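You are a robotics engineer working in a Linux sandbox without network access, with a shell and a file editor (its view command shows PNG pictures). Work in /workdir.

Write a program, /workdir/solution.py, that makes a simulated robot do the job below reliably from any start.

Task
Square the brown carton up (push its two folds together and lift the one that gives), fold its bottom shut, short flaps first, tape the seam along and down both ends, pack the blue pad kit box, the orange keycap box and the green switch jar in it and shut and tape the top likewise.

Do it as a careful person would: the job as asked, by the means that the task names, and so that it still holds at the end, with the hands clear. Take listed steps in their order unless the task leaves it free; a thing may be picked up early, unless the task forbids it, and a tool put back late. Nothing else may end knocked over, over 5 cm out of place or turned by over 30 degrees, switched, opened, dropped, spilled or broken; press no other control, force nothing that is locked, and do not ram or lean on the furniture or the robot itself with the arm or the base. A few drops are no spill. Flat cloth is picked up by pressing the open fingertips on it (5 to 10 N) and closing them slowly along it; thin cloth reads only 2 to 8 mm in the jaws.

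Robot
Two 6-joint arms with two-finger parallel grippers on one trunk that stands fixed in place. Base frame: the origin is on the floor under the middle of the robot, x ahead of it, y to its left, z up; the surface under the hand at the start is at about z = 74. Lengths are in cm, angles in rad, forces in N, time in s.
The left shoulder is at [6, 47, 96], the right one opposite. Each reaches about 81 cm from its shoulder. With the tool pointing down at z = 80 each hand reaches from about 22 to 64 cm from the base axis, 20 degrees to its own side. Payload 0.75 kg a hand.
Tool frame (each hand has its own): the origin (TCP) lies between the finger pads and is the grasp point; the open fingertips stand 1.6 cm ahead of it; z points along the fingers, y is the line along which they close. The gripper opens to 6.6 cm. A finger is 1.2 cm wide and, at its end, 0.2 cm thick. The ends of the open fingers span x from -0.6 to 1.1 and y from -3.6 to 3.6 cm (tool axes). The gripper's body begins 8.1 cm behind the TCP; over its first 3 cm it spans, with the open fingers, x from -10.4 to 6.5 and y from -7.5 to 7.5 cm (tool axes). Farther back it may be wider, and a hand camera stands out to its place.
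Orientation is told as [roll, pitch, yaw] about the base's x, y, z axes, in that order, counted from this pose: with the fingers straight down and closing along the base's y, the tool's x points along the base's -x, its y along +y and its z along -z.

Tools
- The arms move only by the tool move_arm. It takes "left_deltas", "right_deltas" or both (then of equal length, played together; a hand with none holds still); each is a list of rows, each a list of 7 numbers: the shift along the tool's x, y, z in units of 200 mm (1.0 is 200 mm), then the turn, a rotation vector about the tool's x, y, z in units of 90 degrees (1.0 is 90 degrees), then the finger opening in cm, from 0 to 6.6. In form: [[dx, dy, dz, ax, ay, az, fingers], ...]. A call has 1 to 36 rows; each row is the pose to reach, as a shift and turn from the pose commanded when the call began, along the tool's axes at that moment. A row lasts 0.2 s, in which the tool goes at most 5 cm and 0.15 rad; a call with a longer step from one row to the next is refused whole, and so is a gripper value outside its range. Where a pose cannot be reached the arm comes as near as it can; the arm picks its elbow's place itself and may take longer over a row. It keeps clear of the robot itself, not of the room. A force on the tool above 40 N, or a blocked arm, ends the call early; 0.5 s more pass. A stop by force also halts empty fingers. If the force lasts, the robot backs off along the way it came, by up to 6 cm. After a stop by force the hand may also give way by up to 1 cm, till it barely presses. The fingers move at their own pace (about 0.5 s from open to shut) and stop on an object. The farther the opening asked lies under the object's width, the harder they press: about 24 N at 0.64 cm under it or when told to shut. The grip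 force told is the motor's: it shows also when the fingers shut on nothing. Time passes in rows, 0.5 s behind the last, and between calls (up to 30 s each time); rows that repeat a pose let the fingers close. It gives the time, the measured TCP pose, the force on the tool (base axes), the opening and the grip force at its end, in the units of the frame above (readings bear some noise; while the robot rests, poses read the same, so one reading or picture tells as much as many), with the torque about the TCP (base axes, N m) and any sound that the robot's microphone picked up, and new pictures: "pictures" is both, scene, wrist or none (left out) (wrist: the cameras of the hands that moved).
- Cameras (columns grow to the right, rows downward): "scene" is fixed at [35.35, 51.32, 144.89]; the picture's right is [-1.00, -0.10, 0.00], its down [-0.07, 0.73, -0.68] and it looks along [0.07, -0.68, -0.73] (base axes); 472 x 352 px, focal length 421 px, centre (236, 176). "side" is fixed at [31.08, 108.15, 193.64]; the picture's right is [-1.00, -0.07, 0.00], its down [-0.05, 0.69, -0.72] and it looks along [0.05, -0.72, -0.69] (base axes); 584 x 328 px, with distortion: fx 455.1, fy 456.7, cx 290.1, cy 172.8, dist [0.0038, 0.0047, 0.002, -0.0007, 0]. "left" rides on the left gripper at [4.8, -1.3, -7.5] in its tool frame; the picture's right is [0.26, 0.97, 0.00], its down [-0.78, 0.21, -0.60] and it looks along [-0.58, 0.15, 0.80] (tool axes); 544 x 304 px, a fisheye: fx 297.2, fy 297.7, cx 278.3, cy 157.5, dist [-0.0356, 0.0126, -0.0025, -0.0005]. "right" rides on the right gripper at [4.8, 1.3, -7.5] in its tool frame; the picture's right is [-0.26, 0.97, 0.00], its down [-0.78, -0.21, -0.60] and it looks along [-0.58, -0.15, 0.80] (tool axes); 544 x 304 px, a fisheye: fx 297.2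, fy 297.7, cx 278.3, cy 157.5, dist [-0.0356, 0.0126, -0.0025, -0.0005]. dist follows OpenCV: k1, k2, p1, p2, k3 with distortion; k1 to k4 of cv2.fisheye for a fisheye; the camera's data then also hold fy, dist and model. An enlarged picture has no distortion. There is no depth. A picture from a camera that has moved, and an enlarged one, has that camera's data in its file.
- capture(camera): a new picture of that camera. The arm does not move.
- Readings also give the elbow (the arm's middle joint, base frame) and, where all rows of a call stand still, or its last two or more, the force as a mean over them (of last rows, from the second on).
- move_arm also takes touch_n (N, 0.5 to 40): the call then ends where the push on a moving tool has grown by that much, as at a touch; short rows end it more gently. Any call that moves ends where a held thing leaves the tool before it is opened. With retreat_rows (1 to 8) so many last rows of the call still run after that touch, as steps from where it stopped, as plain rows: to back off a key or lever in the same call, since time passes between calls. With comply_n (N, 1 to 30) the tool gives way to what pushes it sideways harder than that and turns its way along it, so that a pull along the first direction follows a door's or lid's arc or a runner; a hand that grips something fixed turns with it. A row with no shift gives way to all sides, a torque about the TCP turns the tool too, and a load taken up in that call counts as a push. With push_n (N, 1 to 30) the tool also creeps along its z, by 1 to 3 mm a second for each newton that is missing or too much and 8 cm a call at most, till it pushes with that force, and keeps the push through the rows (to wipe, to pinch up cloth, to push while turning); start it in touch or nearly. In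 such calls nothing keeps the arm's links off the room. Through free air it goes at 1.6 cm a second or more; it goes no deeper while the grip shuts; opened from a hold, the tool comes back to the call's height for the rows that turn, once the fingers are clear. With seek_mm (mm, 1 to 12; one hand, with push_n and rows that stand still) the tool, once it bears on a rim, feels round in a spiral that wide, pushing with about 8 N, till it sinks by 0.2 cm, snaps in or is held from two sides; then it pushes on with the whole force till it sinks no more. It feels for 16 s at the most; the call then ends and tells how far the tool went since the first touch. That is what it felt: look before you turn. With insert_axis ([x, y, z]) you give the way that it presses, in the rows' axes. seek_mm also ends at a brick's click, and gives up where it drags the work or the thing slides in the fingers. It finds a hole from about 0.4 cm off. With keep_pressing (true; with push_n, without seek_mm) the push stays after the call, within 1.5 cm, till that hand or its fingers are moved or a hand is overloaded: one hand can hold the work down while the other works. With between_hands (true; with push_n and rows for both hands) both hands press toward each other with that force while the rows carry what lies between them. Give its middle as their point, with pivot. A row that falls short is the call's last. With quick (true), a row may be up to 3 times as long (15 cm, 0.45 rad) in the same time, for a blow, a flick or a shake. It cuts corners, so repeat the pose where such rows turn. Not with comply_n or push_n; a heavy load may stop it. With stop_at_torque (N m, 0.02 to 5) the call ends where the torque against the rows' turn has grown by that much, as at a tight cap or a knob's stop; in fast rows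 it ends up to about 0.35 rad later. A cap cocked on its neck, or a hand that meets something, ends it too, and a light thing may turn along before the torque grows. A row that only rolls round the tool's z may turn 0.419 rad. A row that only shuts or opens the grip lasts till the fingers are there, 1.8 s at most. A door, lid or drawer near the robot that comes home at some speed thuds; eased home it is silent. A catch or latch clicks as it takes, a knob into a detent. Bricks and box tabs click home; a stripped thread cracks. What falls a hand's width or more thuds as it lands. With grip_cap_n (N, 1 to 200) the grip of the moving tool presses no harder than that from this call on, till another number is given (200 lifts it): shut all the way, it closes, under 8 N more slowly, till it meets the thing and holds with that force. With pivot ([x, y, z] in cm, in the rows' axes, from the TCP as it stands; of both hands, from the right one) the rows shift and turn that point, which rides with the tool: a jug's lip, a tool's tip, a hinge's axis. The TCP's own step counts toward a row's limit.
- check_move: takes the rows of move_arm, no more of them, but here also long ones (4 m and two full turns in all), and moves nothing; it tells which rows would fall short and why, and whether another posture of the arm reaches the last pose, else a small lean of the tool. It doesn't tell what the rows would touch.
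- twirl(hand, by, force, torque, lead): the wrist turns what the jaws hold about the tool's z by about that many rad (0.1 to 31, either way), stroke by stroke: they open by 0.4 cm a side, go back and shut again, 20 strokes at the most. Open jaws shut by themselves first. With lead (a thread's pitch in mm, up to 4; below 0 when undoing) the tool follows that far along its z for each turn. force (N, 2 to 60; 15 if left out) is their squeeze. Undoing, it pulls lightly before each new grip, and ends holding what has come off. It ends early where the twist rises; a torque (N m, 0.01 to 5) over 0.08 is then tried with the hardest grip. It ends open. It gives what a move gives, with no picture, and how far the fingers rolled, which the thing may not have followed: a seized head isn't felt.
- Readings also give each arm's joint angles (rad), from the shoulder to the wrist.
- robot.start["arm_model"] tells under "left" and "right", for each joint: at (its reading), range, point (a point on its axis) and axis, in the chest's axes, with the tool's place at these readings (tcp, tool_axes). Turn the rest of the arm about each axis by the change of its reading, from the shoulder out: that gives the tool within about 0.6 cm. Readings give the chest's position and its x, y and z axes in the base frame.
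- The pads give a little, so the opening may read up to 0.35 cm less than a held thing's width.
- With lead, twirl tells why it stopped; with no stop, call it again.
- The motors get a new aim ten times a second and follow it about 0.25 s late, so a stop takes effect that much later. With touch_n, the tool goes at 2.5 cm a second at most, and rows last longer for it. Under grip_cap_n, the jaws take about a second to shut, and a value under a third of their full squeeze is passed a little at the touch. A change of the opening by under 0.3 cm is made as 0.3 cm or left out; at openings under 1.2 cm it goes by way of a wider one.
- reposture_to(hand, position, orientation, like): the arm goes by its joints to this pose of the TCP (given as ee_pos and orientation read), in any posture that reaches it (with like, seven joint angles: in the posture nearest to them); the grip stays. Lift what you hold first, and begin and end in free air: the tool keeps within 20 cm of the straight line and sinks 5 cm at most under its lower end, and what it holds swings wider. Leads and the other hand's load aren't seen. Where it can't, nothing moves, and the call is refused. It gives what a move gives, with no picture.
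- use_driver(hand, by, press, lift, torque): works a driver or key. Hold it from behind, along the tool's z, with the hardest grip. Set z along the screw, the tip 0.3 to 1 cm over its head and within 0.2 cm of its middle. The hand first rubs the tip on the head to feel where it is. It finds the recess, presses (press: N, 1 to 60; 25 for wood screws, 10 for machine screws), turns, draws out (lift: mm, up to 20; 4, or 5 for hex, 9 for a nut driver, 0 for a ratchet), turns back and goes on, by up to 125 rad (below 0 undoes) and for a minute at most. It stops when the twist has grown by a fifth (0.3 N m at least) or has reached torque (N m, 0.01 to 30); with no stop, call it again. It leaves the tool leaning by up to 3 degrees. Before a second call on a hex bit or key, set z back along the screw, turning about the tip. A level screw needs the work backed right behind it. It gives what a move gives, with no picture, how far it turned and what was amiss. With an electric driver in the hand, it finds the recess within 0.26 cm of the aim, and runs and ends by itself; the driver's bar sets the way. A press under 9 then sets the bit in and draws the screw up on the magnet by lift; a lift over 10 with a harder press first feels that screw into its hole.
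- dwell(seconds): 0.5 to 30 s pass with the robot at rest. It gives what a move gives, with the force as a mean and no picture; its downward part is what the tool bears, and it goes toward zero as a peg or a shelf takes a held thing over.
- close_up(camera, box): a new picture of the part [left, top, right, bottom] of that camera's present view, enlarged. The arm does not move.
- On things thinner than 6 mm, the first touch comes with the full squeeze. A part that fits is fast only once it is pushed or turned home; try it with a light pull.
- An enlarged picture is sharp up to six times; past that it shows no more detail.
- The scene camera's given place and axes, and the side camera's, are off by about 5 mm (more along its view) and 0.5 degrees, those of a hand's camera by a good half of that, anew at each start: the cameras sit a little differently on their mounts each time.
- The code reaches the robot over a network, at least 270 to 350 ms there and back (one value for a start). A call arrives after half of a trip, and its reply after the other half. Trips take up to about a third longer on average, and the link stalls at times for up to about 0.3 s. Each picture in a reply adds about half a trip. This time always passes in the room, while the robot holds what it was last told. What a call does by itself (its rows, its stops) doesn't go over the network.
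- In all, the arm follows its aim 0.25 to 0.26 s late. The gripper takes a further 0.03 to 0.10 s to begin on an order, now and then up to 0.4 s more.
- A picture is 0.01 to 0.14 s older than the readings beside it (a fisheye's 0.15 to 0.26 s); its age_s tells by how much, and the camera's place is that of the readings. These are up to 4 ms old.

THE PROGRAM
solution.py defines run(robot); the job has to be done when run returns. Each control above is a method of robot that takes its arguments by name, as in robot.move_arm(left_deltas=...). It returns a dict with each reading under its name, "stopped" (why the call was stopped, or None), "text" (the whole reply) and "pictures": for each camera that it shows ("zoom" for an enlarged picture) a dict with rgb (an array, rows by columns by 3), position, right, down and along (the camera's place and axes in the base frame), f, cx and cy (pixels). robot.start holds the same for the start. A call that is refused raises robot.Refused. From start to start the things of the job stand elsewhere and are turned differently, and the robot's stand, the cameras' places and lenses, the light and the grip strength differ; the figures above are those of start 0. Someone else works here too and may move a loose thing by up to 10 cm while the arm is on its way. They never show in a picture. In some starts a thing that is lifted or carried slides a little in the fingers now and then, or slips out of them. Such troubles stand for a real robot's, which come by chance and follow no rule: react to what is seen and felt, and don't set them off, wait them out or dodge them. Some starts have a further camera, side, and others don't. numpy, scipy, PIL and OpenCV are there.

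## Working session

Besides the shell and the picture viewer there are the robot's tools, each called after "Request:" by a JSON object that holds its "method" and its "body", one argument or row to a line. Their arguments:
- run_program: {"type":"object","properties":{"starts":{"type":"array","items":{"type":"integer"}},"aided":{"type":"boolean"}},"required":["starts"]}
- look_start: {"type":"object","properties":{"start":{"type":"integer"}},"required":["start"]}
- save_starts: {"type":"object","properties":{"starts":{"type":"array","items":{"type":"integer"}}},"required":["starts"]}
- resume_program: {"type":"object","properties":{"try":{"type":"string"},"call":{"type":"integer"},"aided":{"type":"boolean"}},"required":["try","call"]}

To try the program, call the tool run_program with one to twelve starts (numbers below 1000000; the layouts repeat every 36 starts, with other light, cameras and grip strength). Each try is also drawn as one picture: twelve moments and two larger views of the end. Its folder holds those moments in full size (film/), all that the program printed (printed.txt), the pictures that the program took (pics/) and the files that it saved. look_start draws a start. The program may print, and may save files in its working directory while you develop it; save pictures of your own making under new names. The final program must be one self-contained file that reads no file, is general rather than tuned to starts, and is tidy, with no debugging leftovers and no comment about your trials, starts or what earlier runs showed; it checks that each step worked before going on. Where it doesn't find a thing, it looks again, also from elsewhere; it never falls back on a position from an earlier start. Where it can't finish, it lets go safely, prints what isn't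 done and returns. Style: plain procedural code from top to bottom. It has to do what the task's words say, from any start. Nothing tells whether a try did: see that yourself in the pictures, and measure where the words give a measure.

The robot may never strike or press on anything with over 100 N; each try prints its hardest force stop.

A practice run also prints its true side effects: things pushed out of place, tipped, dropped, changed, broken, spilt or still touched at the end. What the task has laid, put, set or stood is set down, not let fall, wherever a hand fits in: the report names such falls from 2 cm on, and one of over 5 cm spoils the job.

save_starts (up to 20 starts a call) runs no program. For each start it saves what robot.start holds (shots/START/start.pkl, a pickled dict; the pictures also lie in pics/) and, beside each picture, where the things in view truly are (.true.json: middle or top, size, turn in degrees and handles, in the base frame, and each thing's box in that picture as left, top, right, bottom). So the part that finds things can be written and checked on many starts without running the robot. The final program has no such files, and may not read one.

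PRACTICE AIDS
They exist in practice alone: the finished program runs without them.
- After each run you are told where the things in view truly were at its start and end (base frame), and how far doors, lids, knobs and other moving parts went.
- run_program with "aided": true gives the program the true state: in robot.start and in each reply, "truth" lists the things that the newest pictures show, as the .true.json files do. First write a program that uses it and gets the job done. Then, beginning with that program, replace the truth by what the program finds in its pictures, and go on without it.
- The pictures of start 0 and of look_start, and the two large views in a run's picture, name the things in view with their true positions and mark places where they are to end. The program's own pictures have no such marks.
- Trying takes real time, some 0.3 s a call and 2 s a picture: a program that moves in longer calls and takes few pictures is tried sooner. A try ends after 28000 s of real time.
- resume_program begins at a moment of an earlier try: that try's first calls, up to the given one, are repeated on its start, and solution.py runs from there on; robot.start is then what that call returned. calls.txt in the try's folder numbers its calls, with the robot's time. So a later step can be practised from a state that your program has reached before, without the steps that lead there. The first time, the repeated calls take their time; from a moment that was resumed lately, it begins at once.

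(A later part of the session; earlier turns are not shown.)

```bash
cd /workdir && cat runs/111_start235/printed.txt | tail -5; cat runs/111_start235/log.txt | cut -c1-220 | tail -120
```

```text
Not done: the carton does not stand as it should, and the steps after that are not done
  35 r p=[ 37.5 -31.5  83.3] err=[ 0.8 -1.7 -0.3] F=[ -2. -11.  -1.] o=1.2 g=0.1
  #12 tube [ 39.3  -5.3 -91.   29.5] share 0.89
== tube call 139 t=227
  90 r p=[ 36.7 -15.6  90.3] err=[ 0.1 -0.3 -0.1] F=[-6. -7.  3.] o=4.52 g=1.9
press 0.65
  136 r p=[36.9 -7.2 85.8] err=[0.2 0.1 0.8] F=[-6. -7. 11.] o=4.47 g=0.1
  #13 tube [ 39.5  -5.4 -89.9  91.1] share 0.97
== tube call 186 t=303
  pinch r p=[37.4 -5.  89.7] err=[-0.   0.1 -0.5] F=[-2. -6.  3.] o=0.26 g=32.8
== standing call 196 t=339
  #14 standing [ 36.1  -6.2 -10.8  88.3  -0.6   1.5  -0.5   1.3] share 0.84
placed? [ 1.1 -0.2] 3
  #15 standing [ 36.4  -6.1 -13.7  88.8  86.6  83.9  -0.7  -0.1] share 0.83
== shorts call 232 t=388
  #16 standing [ 36.6  -6.1 -15.2  87.5  90.1  87.   41.9  48.2] share 0.86
== longs call 255 t=423
placed? [ 1.6 -0.1] -1
== ready call 255 t=423
  #17 gun (array([ 58.9, -47.5]), 5, 0) None
  #18 gun (array([ 59.2, -46.1]), 4, 0) None
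  #19 gun (array([ 59.2, -46.5]), 4, 0) None
  gun up r p=[ 54.5 -48.6  85.8] err=[-0.3 -0.  -1.2] F=[ 6. -1. -9.] o=2.16 g=31.9
  #20 side 0.92 [16.2 -2.8  1.6  6.6 18. ] share 0.86
     hand share 0.74
     hand error [ 2.8  2.1 -4.1 -0.3  0.4  0.1] [41.9 48.2]
  hold l p=[29.5 -4.9 93.7] err=[-0.5 -0.6  1.4] F=[-0. -4. 14.] o=3.9 g=0.0
  #22 front [15.  -0.8  1.2  0.9 17.8] share 0.00
  #23 front [14.9 -0.   1.  -0.6 17.8] share 0.00
  hover e=[ 0.1 -0.1  0.1] F=[-10.  -8. -10.]
== hover call 300 t=521
  TEXT 303 heard: rip
  wall e=[ 1.9 -0.6 -0.3] F=[15.  7.  0.]
     rips 8.7 0.8 0 1 0
  wall e=[ 2.1 -0.7  0. ] F=[14.  5. -1.]
     rips 8 0.8 0 0 0
  wall e=[ 2.1 -0.7 -0. ] F=[14.  6.  0.]
     rips 7.6 -0.2 0 0 0
  wall e=[ 2.2 -0.7  0.2] F=[13.  6.  1.]
     rips 7.2 1.9 0 0 0
  TEXT 317 heard: rip
  on e=[ 1.4 -0.3 -0.2] F=[14.  7. -0.]
  TEXT 318 heard: rip
  TEXT 319 heard: rip
  on e=[ 1.5 -0.5 -0. ] F=[-4. -6. -9.]
  on e=[0.3 0.1 2.7] F=[-5. -4.  3.]
  #24 front [ 9.1  1.8  1.6 -2.8 12.8] share 0.00
  TEXT 323 heard: snap, rip, rip
  along e=[ 0.5 -0.1  2.6] F=[ 6.  4. 10.]
  TEXT 324 heard: rip
  TEXT 325 heard: rip, rip, rip
  along e=[0.5 0.1 2.4] F=[ 6.  4. 10.]
  TEXT 326 heard: rip
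== taped call 326 t=626
  TEXT 327 heard: snap
  #25 gun (array([ 58.3, -47. ]), 8, 0) None
   gun off home [-0.2 -0.4] 3
  #26 standing [ 38.1  -6.  -15.8  88.7  90.   90.   90.   90. ] share 0.88
   marks 0 19 21 21 | 11 49 79 79 78 77 74 72 70 69 66 64 63 65 72 75 74 73 73 73 73 74 71 34 | 0 0 0 0
missing ['far end', 'near end']
== closed call 356 t=683
placed? [ 3.1 -0. ] -2
  press l p=[32.2  1.5 93. ] err=[-0.  -0.   0.8] F=[-1.  3. 10.] o=0.0 g=23.5
  press r p=[ 44.2 -13.1  93.8] err=[0.4 0.4 1. ] F=[ 1.  2. 11.] o=0.0 g=23.4
  dragged l p=[29.6  1.2 92.9] err=[0.8 0.  0.7] F=[ 6. -7.  5.] o=0.0 g=24.0
  dragged r p=[ 42.  -13.   94.1] err=[0.8 0.1 1.3] F=[7. 4. 8.] o=0.0 g=23.0
  #28 standing [ 36.6  -6.3 -13.5  89.2  90.   90.   90.   90. ] share 0.89
placed? [ 1.6 -0.3] 0
== ready call 384 t=726
  #29 gun (array([ 58.4, -47.2]), 8, 0) None
  #30 gun (array([ 58.7, -45.6]), 8, 0) None
  #31 gun (array([ 58.6, -46.1]), 7, 0) None
  gun up r p=[ 54.1 -48.3  86.2] err=[-0.2  0.1 -0.7] F=[ 8.  1. -8.] o=2.16 g=32.1
  #32 side 0.93 [16.5 -2.6  1.8  5.5 19.1] share 0.83
  hold l p=[29.8 -4.8 94. ] err=[-0.3 -0.4  1.8] F=[ 0. -5. 14.] o=4.03 g=0.4
  #33 front [14.9  1.4  1.7 -4.1 17.9] share 0.00
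  #34 front [15.1 -0.   1.8  0.1 18.2] share 0.00
  hover e=[-0.   0.1 -0.1] F=[5. 4. 1.]
== hover call 428 t=816
  TEXT 430 heard: rip
  TEXT 431 heard: rip
  wall e=[ 2.  -0.6 -0.5] F=[17.  9.  0.]
     rips 8.7 0.8 1 1 0
  TEXT 434 heard: rip
  TEXT 435 heard: rip
  wall e=[ 2.2 -0.7 -0.4] F=[16.  7.  0.]
  TEXT 436 heard: rip
     rips 8 0.8 1 1 1
  TEXT 437 heard: rip, rip
  on e=[ 1.6 -0.4 -0.5] F=[16.  9.  1.]
  TEXT 438 heard: rip, rip
  on e=[ 0.5 -0.1  2. ] F=[-7. -5.  1.]
  #35 front [ 9.5 -0.5  0.6  1.1 11.9] share 0.00
  TEXT 441 heard: rip, rip
  along e=[ 0.5 -0.   2.1] F=[ 7.  5. 10.]
  TEXT 443 heard: rip, rip, rip
  along e=[0.2 0.1 1.7] F=[4. 6. 8.]
  TEXT 444 heard: rip
== taped call 444 t=880
  TEXT 445 heard: snap
  #36 gun (array([ 58., -47.]), 8, 0) None
   gun off home [-0.5 -0.4] 3
  #37 standing [ 37.1  -6.3 -14.2  88.3  90.   90.   90.   90. ] share 0.84
   marks 23 24 23 25 | 82 78 78 77 76 74 72 70 69 67 65 64 66 68 68 64 59 65 74 74 74 75 67 32 | 0 0 0 0
missing ['near end']
== closed call 473 t=935
placed? [ 2.1 -0.3] 180
  press l p=[31.   0.9 93.1] err=[-0.  -0.2  0.6] F=[-1.  1. 11.] o=0.0 g=26.2
  press r p=[ 43.6 -13.5  93.8] err=[0.5 0.  1. ] F=[ 1.  2. 12.] o=0.0 g=23.4
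  dragged l p=[38.   2.8 92.9] err=[-0.2 -0.4  0.5] F=[-8.  8.  3.] o=0.0 g=25.9
  dragged r p=[ 32.3 -14.8  93.4] err=[0.5 0.2 0.6] F=[6. 5. 3.] o=0.0 g=23.7
  #39 standing [ 34.4  -5.6 106.9  87.3  90.   90.   90.   90. ] share 0.80
placed? [-0.6  0.4] 121
  press l p=[27.4  0.5 92.8] err=[-0.  -0.4  0.8] F=[-0.  2. 11.] o=0.0 g=25.5
  press r p=[ 41.8 -11.7  93.6] err=[0.5 0.2 0.8] F=[ 1. -0. 11.] o=0.0 g=25.8
  dragged l p=[35.9  2.5 92.7] err=[-1.1 -1.1  0.8] F=[-10.   7.   5.] o=0.0 g=26.3
  dragged r p=[ 34.  -15.6  93.6] err=[ 1.  -0.2  0.8] F=[8. 4. 5.] o=0.0 g=25.4
  #40 standing [30.  -6.7 55.3 85.6 90.  90.  90.  90. ] share 0.39
  #41 standing [29.8 -6.2 57.6 83.8 90.7 90.8 86.6 79.9] share 0.44
  #42 standing [29.1 -7.4 58.5 88.3 91.3 91.6 86.  80.2] share 0.39
END ['the carton does not stand as it should, and the steps after that are not done']
```

View /workdir/runs/111_start235/film.png

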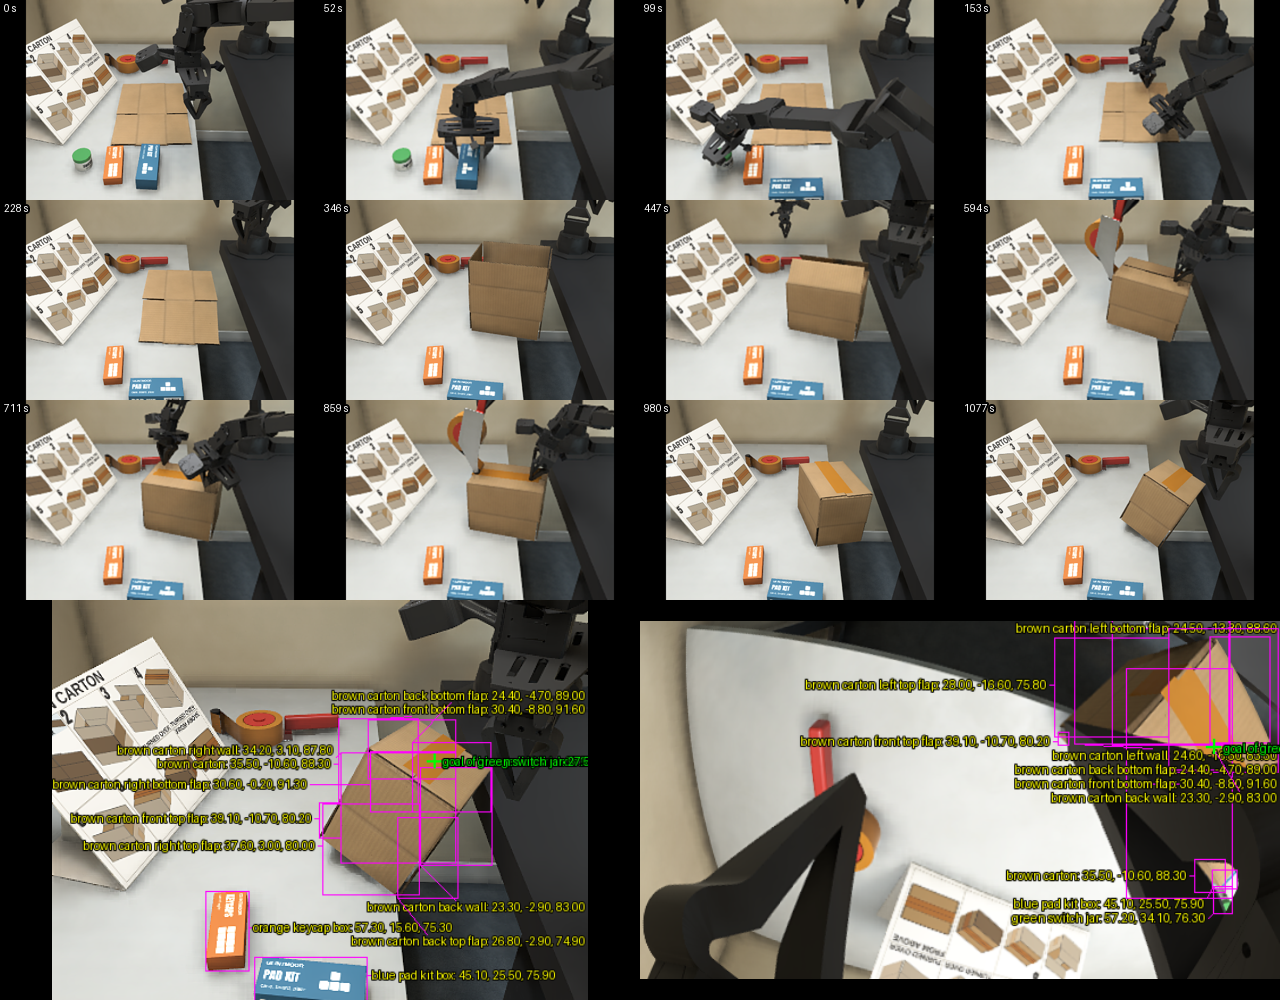

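```bash
cd /workdir && sed -n 1,420p src/c_job.py
```

```text
# ---------------------------------------------------------------- looking round

PACK_PITCH = 16
PACK_LEANS = [(PACK_PITCH, 0)]
ANY_LEANS = [(pitch, tilt) for tilt in (0, 8, -8, 14, -14) for pitch in (0, 10, -10, 20, -20, 30, -30, 40, -40)]
GUN_STOP = 36.0
FLIP_ROLL = {'left': 10, 'right': 35}
UPRIGHT, SPREAD, CREASED, SHUT = np.array([(0, 0, 0, 0), (0, 0, -30, -30), (90, 90, 50, 50), (90, 90, 90, 90)])


def work_place(end):
    """Where the carton stands while that end is shut: its middle, its seam's direction and the height of its top."""
    x = max(35, min(S['edge'] + 7.5, 36), S['edge'] + 5.5)
    if end == 'bottom':
        return vec(x, -6 + 0.5 * (x - 35), TABLE), way(-14 - 1.7 * (x - 35)), TABLE + FLAP + WALL + BOARD
    return vec(x, -2.5, TABLE), way(-14 - 0.8 * (x - 35)), TABLE + WALL + 2 * BOARD + 0.1


def look_at(c, height):
    """Both hands' cameras look down at a place from either side."""
    eyes = {h: vec(np.clip(c[0] - 20, 14, 24), SIDE[h] * max(SIDE[h] * c[1] + 19, 8), TABLE + 39.5 + 0.8 * height) for h in HANDS}
    go_clear(**{h: look_pose(h, eyes[h], at(c, TABLE + height)) for h in HANDS})
    return look('left', 'right', 'scene')


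def find_tube(c, u=None):
    """The lying carton: its front wall's middle, its direction and the angle at its left fold; and the views of it."""
    for shift, widest in zip(vec((0, -5, 0), (5, -9, 0), (-3, 2, 0)), (40, 88, 88)):
        views = look_at(c + shift, 3)
        yaws, search = (np.arange(-widest, widest + 1, 8) - 90, 22) if u is None else (heading(u) + np.arange(-16, 17, 8), 8)
        x, share, errors = see_tube(views, c, yaws, search)
        told_tube(x, share)  #dev
        if share > 0.5:
            learn(views, errors)
            break
        u = None
    need(share > 0.3, 'the lying carton is not found')
    return at(x, TABLE), way(x[2]), x[3], views


def find_standing(c, f, top, *states):
    """The standing carton, its flaps being about as in one of these states: its place, direction and flap angles; and the views of it."""
    for shift, search, spins in ((0, 6, [0]), (3, 12, [0]), (-3, 16, [0, 45, 90, -45])):
        views = look_at(c + shift * f, top - TABLE - 5)
        fits = [see_standing(views, c, turn(UP, spin) @ f, flaps, 0 if top > TABLE + WALL + FLAP else 90, search) for flaps in states for spin in spins]
        x, share, errors = best_fit(views, standing, BROWN, fits)
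        told_standing(x, share)  #dev
        if share > 0.45:
            learn(views, errors)
            S['carton'] = x
            return at(x, TABLE), way(x[2]), x[4:8], list(map(corrected, views, errors))
        states += tuple(np.r_[states[0][:2], longs] for longs in ((0, 50), (50, 0), (0, 0)) if shift == 0)
    raise Failed('the carton does not stand as it should')


def find_item(name, views=()):
    """Looks for a thing in these views, then where it last lay, then all over the table."""
    seen = next(filter(None, (spot_item(view, name) for view in views)), None)
    last = [S['items'][name][0]] if name in S['items'] else []
    for p in last + [vec(x, y, TABLE) for x, y in ((38, 18), (54, 16), (42, 34), (54, 0), (32, 6))]:
        if not seen:
            go_clear(left=look_pose('left', vec(np.clip(p[0] - 16, 18, 36), max(p[1], 10) + 8, TABLE + 36), p))
            seen = spot_item(*look('left'), name)
    need(seen, f'the {name} is not found')
    told_item(name, seen)  #dev
    S['items'][name] = seen


def find_gun(views=()):
    """Looks for the tape gun in these views, then where it last lay, then all over the table's right side, turning to whatever is red."""
    seen = next(filter(None, map(spot_gun, views)), None)
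    last = [S['lies'][0]] if 'lies' in S else []
    for p in last + [vec(x, y, TABLE) for x, y in ((44, -52), (28, -52), (28, -36), (44, -34), (58, -44), (50, -66), (30, -22))]:
        for _ in range(0 if seen else 3):
            go_clear(right=look_pose('right', vec(np.clip(p[0] - 16, 20, 38), p[1] + 3, TABLE + 36), p))
            view, = look('right')
            seen, before = spot_gun(view) or seen, p
            p = seen[0] if seen else np.mean(red_patches(view) or [p], 0)
            if np.linalg.norm(p - before) < 4:
                break
    need(seen, 'the tape gun is not found')
    told_gun(seen)  #dev
    S['lies'] = seen
    return seen


def survey():
    """Finds the carton, the things to pack, the tape gun and the free part of the table."""
    c, u, _, views = find_tube(vec(41, -9, TABLE))
    views = views[:2]
    for eyes in ({'left': ((21, 27, 120), (42, 10)), 'right': ((24, -40, 118), (46, -46))},
                 {'left': ((24, 36, 120), (44, 28)), 'right': ((22, -18, 118), (33, -18))}):
        go_clear(**{h: look_pose(h, vec(*eye), at(target, TABLE)) for h, (eye, target) in eyes.items()})
        views += look(*HANDS)
    for name in ITEMS:
        find_item(name, views[2::2])
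    S['home'] = find_gun(views[3:4])[:2]
    bare = bare_table(views)
    S['edge'] = table_edge(bare)
    log('edge', S['edge'], EDGES[int(os.getcwd().split('start')[-1]) % 36])  #dev
    S['free'] = bare | (clearance([item_outline(*item) for item in S['items'].values()] + [outline(c, u, -11, 26, -13, 13)]) < 3.5)
    S['free'][:int(2 * S['edge'])] = 0
    return c, u


# ---------------------------------------------------------------- the three things to pack

def hover(tcp, r, height):
    """Above a grasp, and so far back that the hand's camera keeps the thing in view."""
    return tcp + height / r[2, 2] * r[:, 2] + 0.35 * (height - 3.4) * unit(at(r[:, 0], 0)), r


def off_carton(tcp, r):
    """Whether the hand, coming down to this pose, passes the spread flaps of the carton that is being packed."""
    place, f, _ = work_place('top')
    hull = tcp + HAND_HULL @ r.T - place
    return np.all((hull @ np.cross(UP, f) > 14) | (abs(hull @ f) > 14.5))


def item_grasps(p, along, size, leans):
    """The poses of the left hand that take the thing across its width, the most natural first."""
    length, width, height = size
    natural = heading(shoulder('left') - p)
    ways = [heading(along), heading(along) + 180] if length > width else natural + np.arange(0, 360, 30)
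    for pitch, tilt in leans:
        for az in sorted(ways, key=lambda a: abs(wrap(a - natural))):
            r = turn(way(az), tilt) @ axes(-UP - tan(pitch) * way(az), way(az))
            depth, ahead = (2.3, 1.3) if length > width else (1.8, 0.2)
            tcp = tip(at(p, TABLE + max(height - depth, 0.7)) - ahead * pitch / PACK_PITCH * way(az), r)[0]
            if reachable('left', tcp, r) and reachable('left', tcp + 8 * UP, r) and tcp[0] - 5 * abs(r[0, 1]) > 19.5:
                yield tcp, r


def packable(p, along, size):
    return any(off_carton(*grasp) for grasp in item_grasps(p, along, size, PACK_LEANS))


def holding(name):
    return -0.7 < opening('left') - S['items'][name][2][1] < 0.4


def pull_free(name):
    """Drags a thing that the open hand cannot get at toward the middle of the table's left side."""
    p, along, size = S['items'][name]
    toward = unit(vec(36, 22, TABLE) - p)
    log('pull free', name[:4], p[:2])  #dev
    go_clear(left=finger_on('left', at(p, 98), p)[:2])
    drag(p, along, p + 6 * toward, 0, {'left': -turn(UP, -heading(along)) @ toward}, TABLE + size[2], 5, 0.35)


def take_item(name, leans):
    """Looks again and again on the way down, grips the thing and lifts it; gives the grasp, or None if it has to be tried anew."""
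    p, along, size = S['items'][name]
    grasps = sorted(item_grasps(p, along, size, leans), key=lambda grasp: 'carton' in S and not off_carton(*grasp))
    if not grasps:
        return pull_free(name)
    tcp, r = grasps[0]
    go_clear(left=within_reach('left', at(hover(tcp, r, 8)[0], 99), r))
    for height, slack in ((8, 3), (3.4, 1.3)):
        move(left=within_reach('left', *hover(tcp, r, height)))
        settle(['left'])
        seen = see_item(*look('left'), name, [p], [heading(along)], [size], 3)
        told_item(name, seen)  #dev
        if not seen or np.linalg.norm(seen[0] - p) > slack:
            move(left=within_reach('left', *hover(tcp, r, 10)))
            return None
        m = turn(UP, wrap(heading(seen[1]) - heading(along), 180) * (size[0] > size[1]))
        tcp, r, p, along = seen[0] + m @ (tcp - p), m @ r, seen[0], m @ along
        S['items'][name] = (p, along, size)
    stopped = move(left=[hover(tcp, r, 3.2), (tcp, r)], step=0.7)
    if stopped == 'out of reach':
        return pull_free(name)
    if not stopped and held_up('left') < 1:
        fingers(0, ['left'], grip_cap_n=12)
        move(left=(tcp + 1.5 * UP, r), step=1)
    st('took ' + name[:4], ['left'])  #dev
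    if holding(name):
        return tcp, r
    move(left=(tcp + 0.3 * UP, r) if opening('left') < 6 else (None, None))
    fingers(OPEN, ['left'], grip_cap_n=200)
    return None


def outline(c, u, a0, a1, b0, b1):
    n = np.cross(UP, u)
    return np.array([(c + a * u + b * n)[:2] for a, b in ((a0, b0), (a1, b0), (a1, b1), (a0, b1))])


def item_outline(p, along, size, more=0.0):
    a, b = size[0] / 2, size[1] / 2 + more
    return outline(p, along, -a, a, -b, b)


def clearance(shapes, free=1):
    """A map, two cells to the cm, of the distance from these outlines (below zero inside them) and from what is not free."""
    free = np.ones((200, 300), np.uint8) * free
    for shape in shapes:
        cv2.fillConvexPoly(free, cv2.convexHull(np.round((shape + (0, 75))[:, ::-1] * 2).astype(np.int32)), 0)
    return (cv2.distanceTransform(free, cv2.DIST_L2, 5) - cv2.distanceTransform(1 - free, cv2.DIST_L2, 5)) / 2


def least(field, shape):
    t = np.linspace(0, 1, 8)[:, None, None]
    cells = np.round((shape * t + np.roll(shape, 1, 0) * (1 - t) + (0, 75)).reshape(-1, 2) * 2).astype(int)
    return field[np.clip(cells[:, 0], 0, 199), np.clip(cells[:, 1], 0, 299)].min()


def work_room(c, u, goal):
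    """The outlines that the carton and the hands will sweep."""
    right = way(-90)
    zones = [np.vstack([outline(c, u, -11.5, 26.5, -13, 13), outline(goal, right, -11.5, 26.5, -13, 13)]),
             outline(goal, right, -17, 26, -13.5, 13.5), outline(goal, right, -26.5, 0, -6.5, 0.5)]
    for place, f, _ in map(work_place, ('bottom', 'top')):
        zones += [outline(place, f, -15, 19, -10, 10), outline(place, f, -3.5, 3.5, 0, 23)]
    return zones + [outline(place, f, -17, 17, 0, 17.5)]


def better_spots(name, zones, carton):
    """Free spots, the best first, for a thing that lies in these zones or cannot be packed from where it is; none if it may stay."""
    needed, (p, along, size) = clearance(zones), S['items'][name]
    now = least(needed, item_outline(p, along, size)) if packable(p, along, size) else -99
    taken = clearance([item_outline(*item, 0.5) for other, item in S['items'].items() if other != name] + [carton], S['free'])
    spots = []
    for q in [vec(x, y, TABLE) for x in range(24, 60) for y in range(8, 44) if now < -0.5]:
        for direction in map(way, (0, 45, 90, 135) if size[0] > size[1] else [0]):
            room = least(taken, item_outline(q, direction, size, 1.0))
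            free = least(needed, item_outline(q, direction, size)) if room > 1 else now
            if free > now + 1:
                far = max(np.linalg.norm((q - shoulder('left'))[:2]) - 53, 0)
                spots.append((min(free, 2) + 0.5 * min(room, 2.5) - 0.3 * far - 0.02 * np.linalg.norm(q - p), q, direction))
    return [spot[1:] for spot in sorted(spots, key=lambda spot: -spot[0])]


def placings(item, grasp, spots):
    """The poses within reach that set the held thing down on one of these spots, so that it can be packed from there."""
    (p, along, size), (tcp, r) = item, grasp
    for spot, direction in spots:
        if packable(spot, direction, size):
            turns = [turn(UP, heading(direction) - heading(along) + k) for k in range(0, 360, 180 if size[0] > size[1] else 30)]
            for end, m in sorted(((spot + m @ (tcp - p), m @ r) for m in turns), key=lambda e: abs(joints('left', *e)[5])):
                if reachable('left', end, m) and reachable('left', end + 6 * UP, m) and ('carton' not in S or off_carton(end, m)):
                    yield end, m


def set_aside(name, spots):
    """Carries a thing to one of these spots, or back if the way is blocked, and looks where it lies."""
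    if not any(packable(*spot, S['items'][name][2]) for spot in spots):
        return log('no spot', name[:4], S['items'][name][0]) if spots else None  #dev
        #final return
    grasp = take_item(name, ANY_LEANS)
    if grasp:
        (p, along, size), (tcp, r) = S['items'][name], grasp
        goals = next(placings(S['items'][name], grasp, spots), grasp), grasp
        log('aside', name[:4], p[:2], goals[0][0][:2])  #dev
        move(left=(tcp + 6 * UP, r), step=2)
        for end, m in goals:
            if holding(name) and not (travel(left=(end + 6 * UP, m)) or move(left=(end + 2.5 * UP, m), step=2)):
                break
        if holding(name):
            settle(['left'])
            move(left=(end - 0.2 * UP, m), step=1)
        end, m = pose('left')
        S['items'][name] = (at(end + m @ r.T @ (p - tcp), TABLE), way(heading(m @ r.T @ along)), size)
        fingers(OPEN, ['left'], grip_cap_n=200)
        move(left=within_reach('left', end + 10 * UP, m))
    find_item(name)


def clear_room(zones, carton):
    for name in list(ITEMS) * 4:
        set_aside(name, better_spots(name, zones, carton))


def put_in(name, grasp, c, f):
    """Lowers the thing across the carton onto its floor, the hand leaning so that it clears the walls; a little aside if it is held up."""
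    l, (tcp, r) = np.cross(UP, f), grasp
    width = S['items'][name][2][1]
    end = {'blue pad kit box': -1, 'orange keycap box': 1}.get(name, 0)
    inside = r.T @ (S['items'][name][0] - tcp)
    m = turn(l, -17 * end) @ axes(-UP - tan(PACK_PITCH) * l, l)
    foot = at(c, TABLE + 2 * BOARD) + (end * (4 + width / 2) * f + width / 2 * sin(17) * UP if end else 0.3 * f - 2 * l - BOARD * UP)

    def carry(height, inward=3.0):
        return within_reach('left', foot + height * UP - end * inward * f - m @ inside, m)

    move(left=[(tcp + 8 * UP, r), within_reach('left', at(tcp, 98), r)])
    if holding(name):
        travel(left=carry(20))
    if holding(name):
        move(left=carry(16), step=1.5)
        settle(['left'])
        for by in (0, 1, -2, 2.8, -1.8):
            foot = foot + by * (0.8 * l if end else 1.2 * f)
            blocked = any(move(left=carry(*s), step=1.2) or held_up('left') > 1.7 for s in ((12,), (7,), (3,), (1.2,), (1.2, 0)))
            st('in', ['left']); DEV.get('zoom') and (told_in(c, f), zoom('in', c + 9 * UP, 16), shot('in', 'left'))  #dev
            if not blocked or not holding(name):
                break
        move(left=pose('left') if blocked else carry(-0.2, 0), step=0.6)
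        st('down', ['left']); DEV.get('zoom') and told_in(c, f)  #dev
        fingers(min(OPEN, width + 1.2), ['left'], grip_cap_n=200)
        DEV.get('zoom') and (told_in(c, f), zoom('open', c + 9 * UP, 16))  #dev
        move(left=[shifted('left', 3 * UP - 1.2 * end * f), carry(10, 2), carry(19, 2)], step=2)
    fingers(OPEN, ['left'], grip_cap_n=200)


def pack(c, f, top):
    """Packs the things one by one, each until it shows inside the carton; gives the carton's place and flap angles."""
    for name in ITEMS:
        for _ in range(6):
            find_item(name)
            set_aside(name, better_spots(name, [outline(c, f, -17, 17, -17, 16)], outline(c, f, -12, 12, -12, 12)))
            grasp = take_item(name, PACK_LEANS)
            if grasp:
                put_in(name, grasp, c, f)
                c, f, flaps, views = find_standing(c, f, top, SPREAD)
                told_packed(c, f)  #dev
                if shows_inside(views, c, f, name):
                    del S['items'][name]
                    break
        need(name not in S['items'], f'the {name} is not packed')
        mark('packed')  #dev
    return c, f, flaps


# ---------------------------------------------------------------- squaring the carton

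def squaring_place(gun, nose):
    """Where the flat carton has to lie so that the right hand, leaning at its fold, keeps off the tape gun."""
    roll, handle = (gun + turn(UP, heading(nose)) @ p for p in (GUN_ROLL, vec(-10, -0.75, 0)))
    x = max(np.clip(roll[0] - 5.5, 37, 39), S['edge'] + 9)
    return vec(x, max(-9, roll[1] + (38 if roll[0] > 40 else 46), min(handle[1] + 42, -2)), TABLE)


def finger_on(hand, p, spot):
    """The pose that has the shut fingers' end at p, leaning as far as it takes to reach spot."""
    out = at(spot - shoulder(hand), 0)
    far, height = np.linalg.norm(out), spot[2] - TABLE
    lean = max(np.clip(3 * (far - 50) + 0.75 * height, 0, 24), min(3 * (far - 56.5), 10 * height))
    return tip(p, axes(tan(lean) * unit(out) - UP, SIDE[hand] * np.cross(out, UP)), 0)


def drag(c, u, goal, yaw, spots, top, above, press):
    """Presses the fingertips on these spots of the carton and slides it to goal, turning it by yaw."""
    def spot(hand, t, z):
        return at(c + t * (goal - c) + turn(UP, heading(u) + t * yaw) @ spots[hand], z)

    def touch(hand, t, z):
        return finger_on(hand, spot(hand, t, z), max((spot(hand, k, top) for k in (0, 1)), key=lambda p: np.linalg.norm(p - shoulder(hand))))

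    over = {h: touch(h, 0, top + above) for h in spots}
    travel(**{h: (*within_reach(h, p + vec(0, 6 * SIDE[h], 2), r), 0) for h, (p, r, _) in over.items()})
    move(**{h: within_reach(h, p, r) for h, (p, r, _) in over.items()})
    settle(spots)
    move(**{h: touch(h, 0, top + 1.6) for h in spots}, step=0.8)
    bear_down(spots, press)
    st('press', spots)  #dev
    z = {h: (S['aim'][h][0] + S['aim'][h][1] @ vec(0.4, 0, 1.6))[2] for h in spots}
    move(**{h: [touch(h, t, z[h]) for t in (0.25, 0.5, 0.75, 1)] for h in spots}, step=1)
    st('dragged', spots)  #dev
    move(**{h: shifted(h, np.clip(at(S['aim'][h][0] - pose(h)[0], 0), -1, 1)) for h in spots}, step=0.5)
    move(**{h: [(*pose(h), 0), within_reach(h, pose(h)[0] + 8 * UP, pose(h)[1])] for h in spots})


def drag_flat(c, u, goal, angle):
    """Slides the flat carton until it lies square before the robot at goal; or, out of the left hand's reach, half way there."""
    spots, yaw = {'left': vec(-7, -8, 0), 'right': vec(20, -5, 0)}, wrap(-90 - heading(u))
    spot = c + turn(UP, heading(u)) @ spots['left']
    if not reachable('left', *finger_on('left', spot, spot)[:2], 0.03):
        spots, yaw, goal = {'right': vec(7.5, 0, 0) - 3 * turn(UP, -heading(u)) @ unit(c - goal)}, 0, c + 8 * unit(goal - c)
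    drag(c, u, goal, yaw, spots, TABLE + 2 * BOARD, 6.3 + WIDTH * sin(angle), 0.35)
    return goal, turn(UP, yaw) @ u


def fold_stop(c, u, push, height, lean=32, g=0.0):
    """The left hand's pose with its fingertips at the left fold."""
    n = np.cross(UP, u)
    r = axes(tan(lean) * u - UP, -n)
    return tip(c - 3 * n + (push - LENGTH / 2) * u + (height + g * sin(lean)) * UP, r, g, np.sign(r[2, 1]) * g / 2)


def right_fold(c, u, angle, push, press):
    return c - 3 * np.cross(UP, u) + (LENGTH / 2 + (WIDTH - press) * cos(angle) - push) * u + (BOARD + (WIDTH - press) * sin(angle)) * UP


def pop_open(c, u, fork, prop):
    """Pushes the two folds together and lifts the right one. Each hand's lower finger is a foot that sets how high the other meets the fold."""
    r = axes(-tan(29) * u - UP, -np.cross(UP, u))
    lift = dict.fromkeys(HANDS, 0.0)

    def stop(push, height, lean=32):
        return fold_stop(c, u, push, height + lift['left'], lean, prop)

    def forked(p):
        return tip(p + lift['right'] * UP, r, fork, np.sign(r[2, 1]) * (fork / 2 + 0.2))

    def edge(out, height):
        return forked(right_fold(c, u, 0, -out, 0) + (height + fork / 2 + 0.2 - BOARD) * UP)

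    def lever(*steps):
        """Gives the distance that is left between the hands."""
        move(left=[stop(min(p, 1.5), -0.2, np.clip(a - 10, 32, 43)) for a, p in steps], right=[forked(right_fold(c, u, a, p, a / 200)) for a, p in steps], step=0.7)
        return gap(pose('left'), pose('right'))[0]

    travel(left=stop(-2, 7), right=edge(2, 7))
    settle()
    move(left=stop(-2, 1.6), right=edge(2, 1.6), step=0.8)
    bear_down(HANDS, 0.42)
    table = {h: pose(h)[0][2] for h in HANDS}
    lift.update(left=table['left'] - stop(0, 0)[0][2], right=table['right'] - edge(0, 0)[0][2])
    log('lift', np.round(list(lift.values()), 2).tolist(), fork, prop)  #dev
    low = dict.fromkeys(HANDS, 0.15)
    move(left=stop(-2, 0.8), right=edge(2, 0.8))
    for out in (1.9, 1.6, 1.2, 0.8, 0.3, -0.3):
        move(left=stop(-out, low['left']), right=edge(out, low['right']), step=0.5)
        for h in HANDS:
            hover = pose(h)[0][2] - table[h]
            low[h] += 0.15 if hover < 0.03 and out > 0.5 else min(0.14 - hover, 0)
    log('hover', [round(pose(h)[0][2] - table[h], 2) for h in HANDS], 'span', round(gap(pose('left'), pose('right'))[0], 2))  #dev
```

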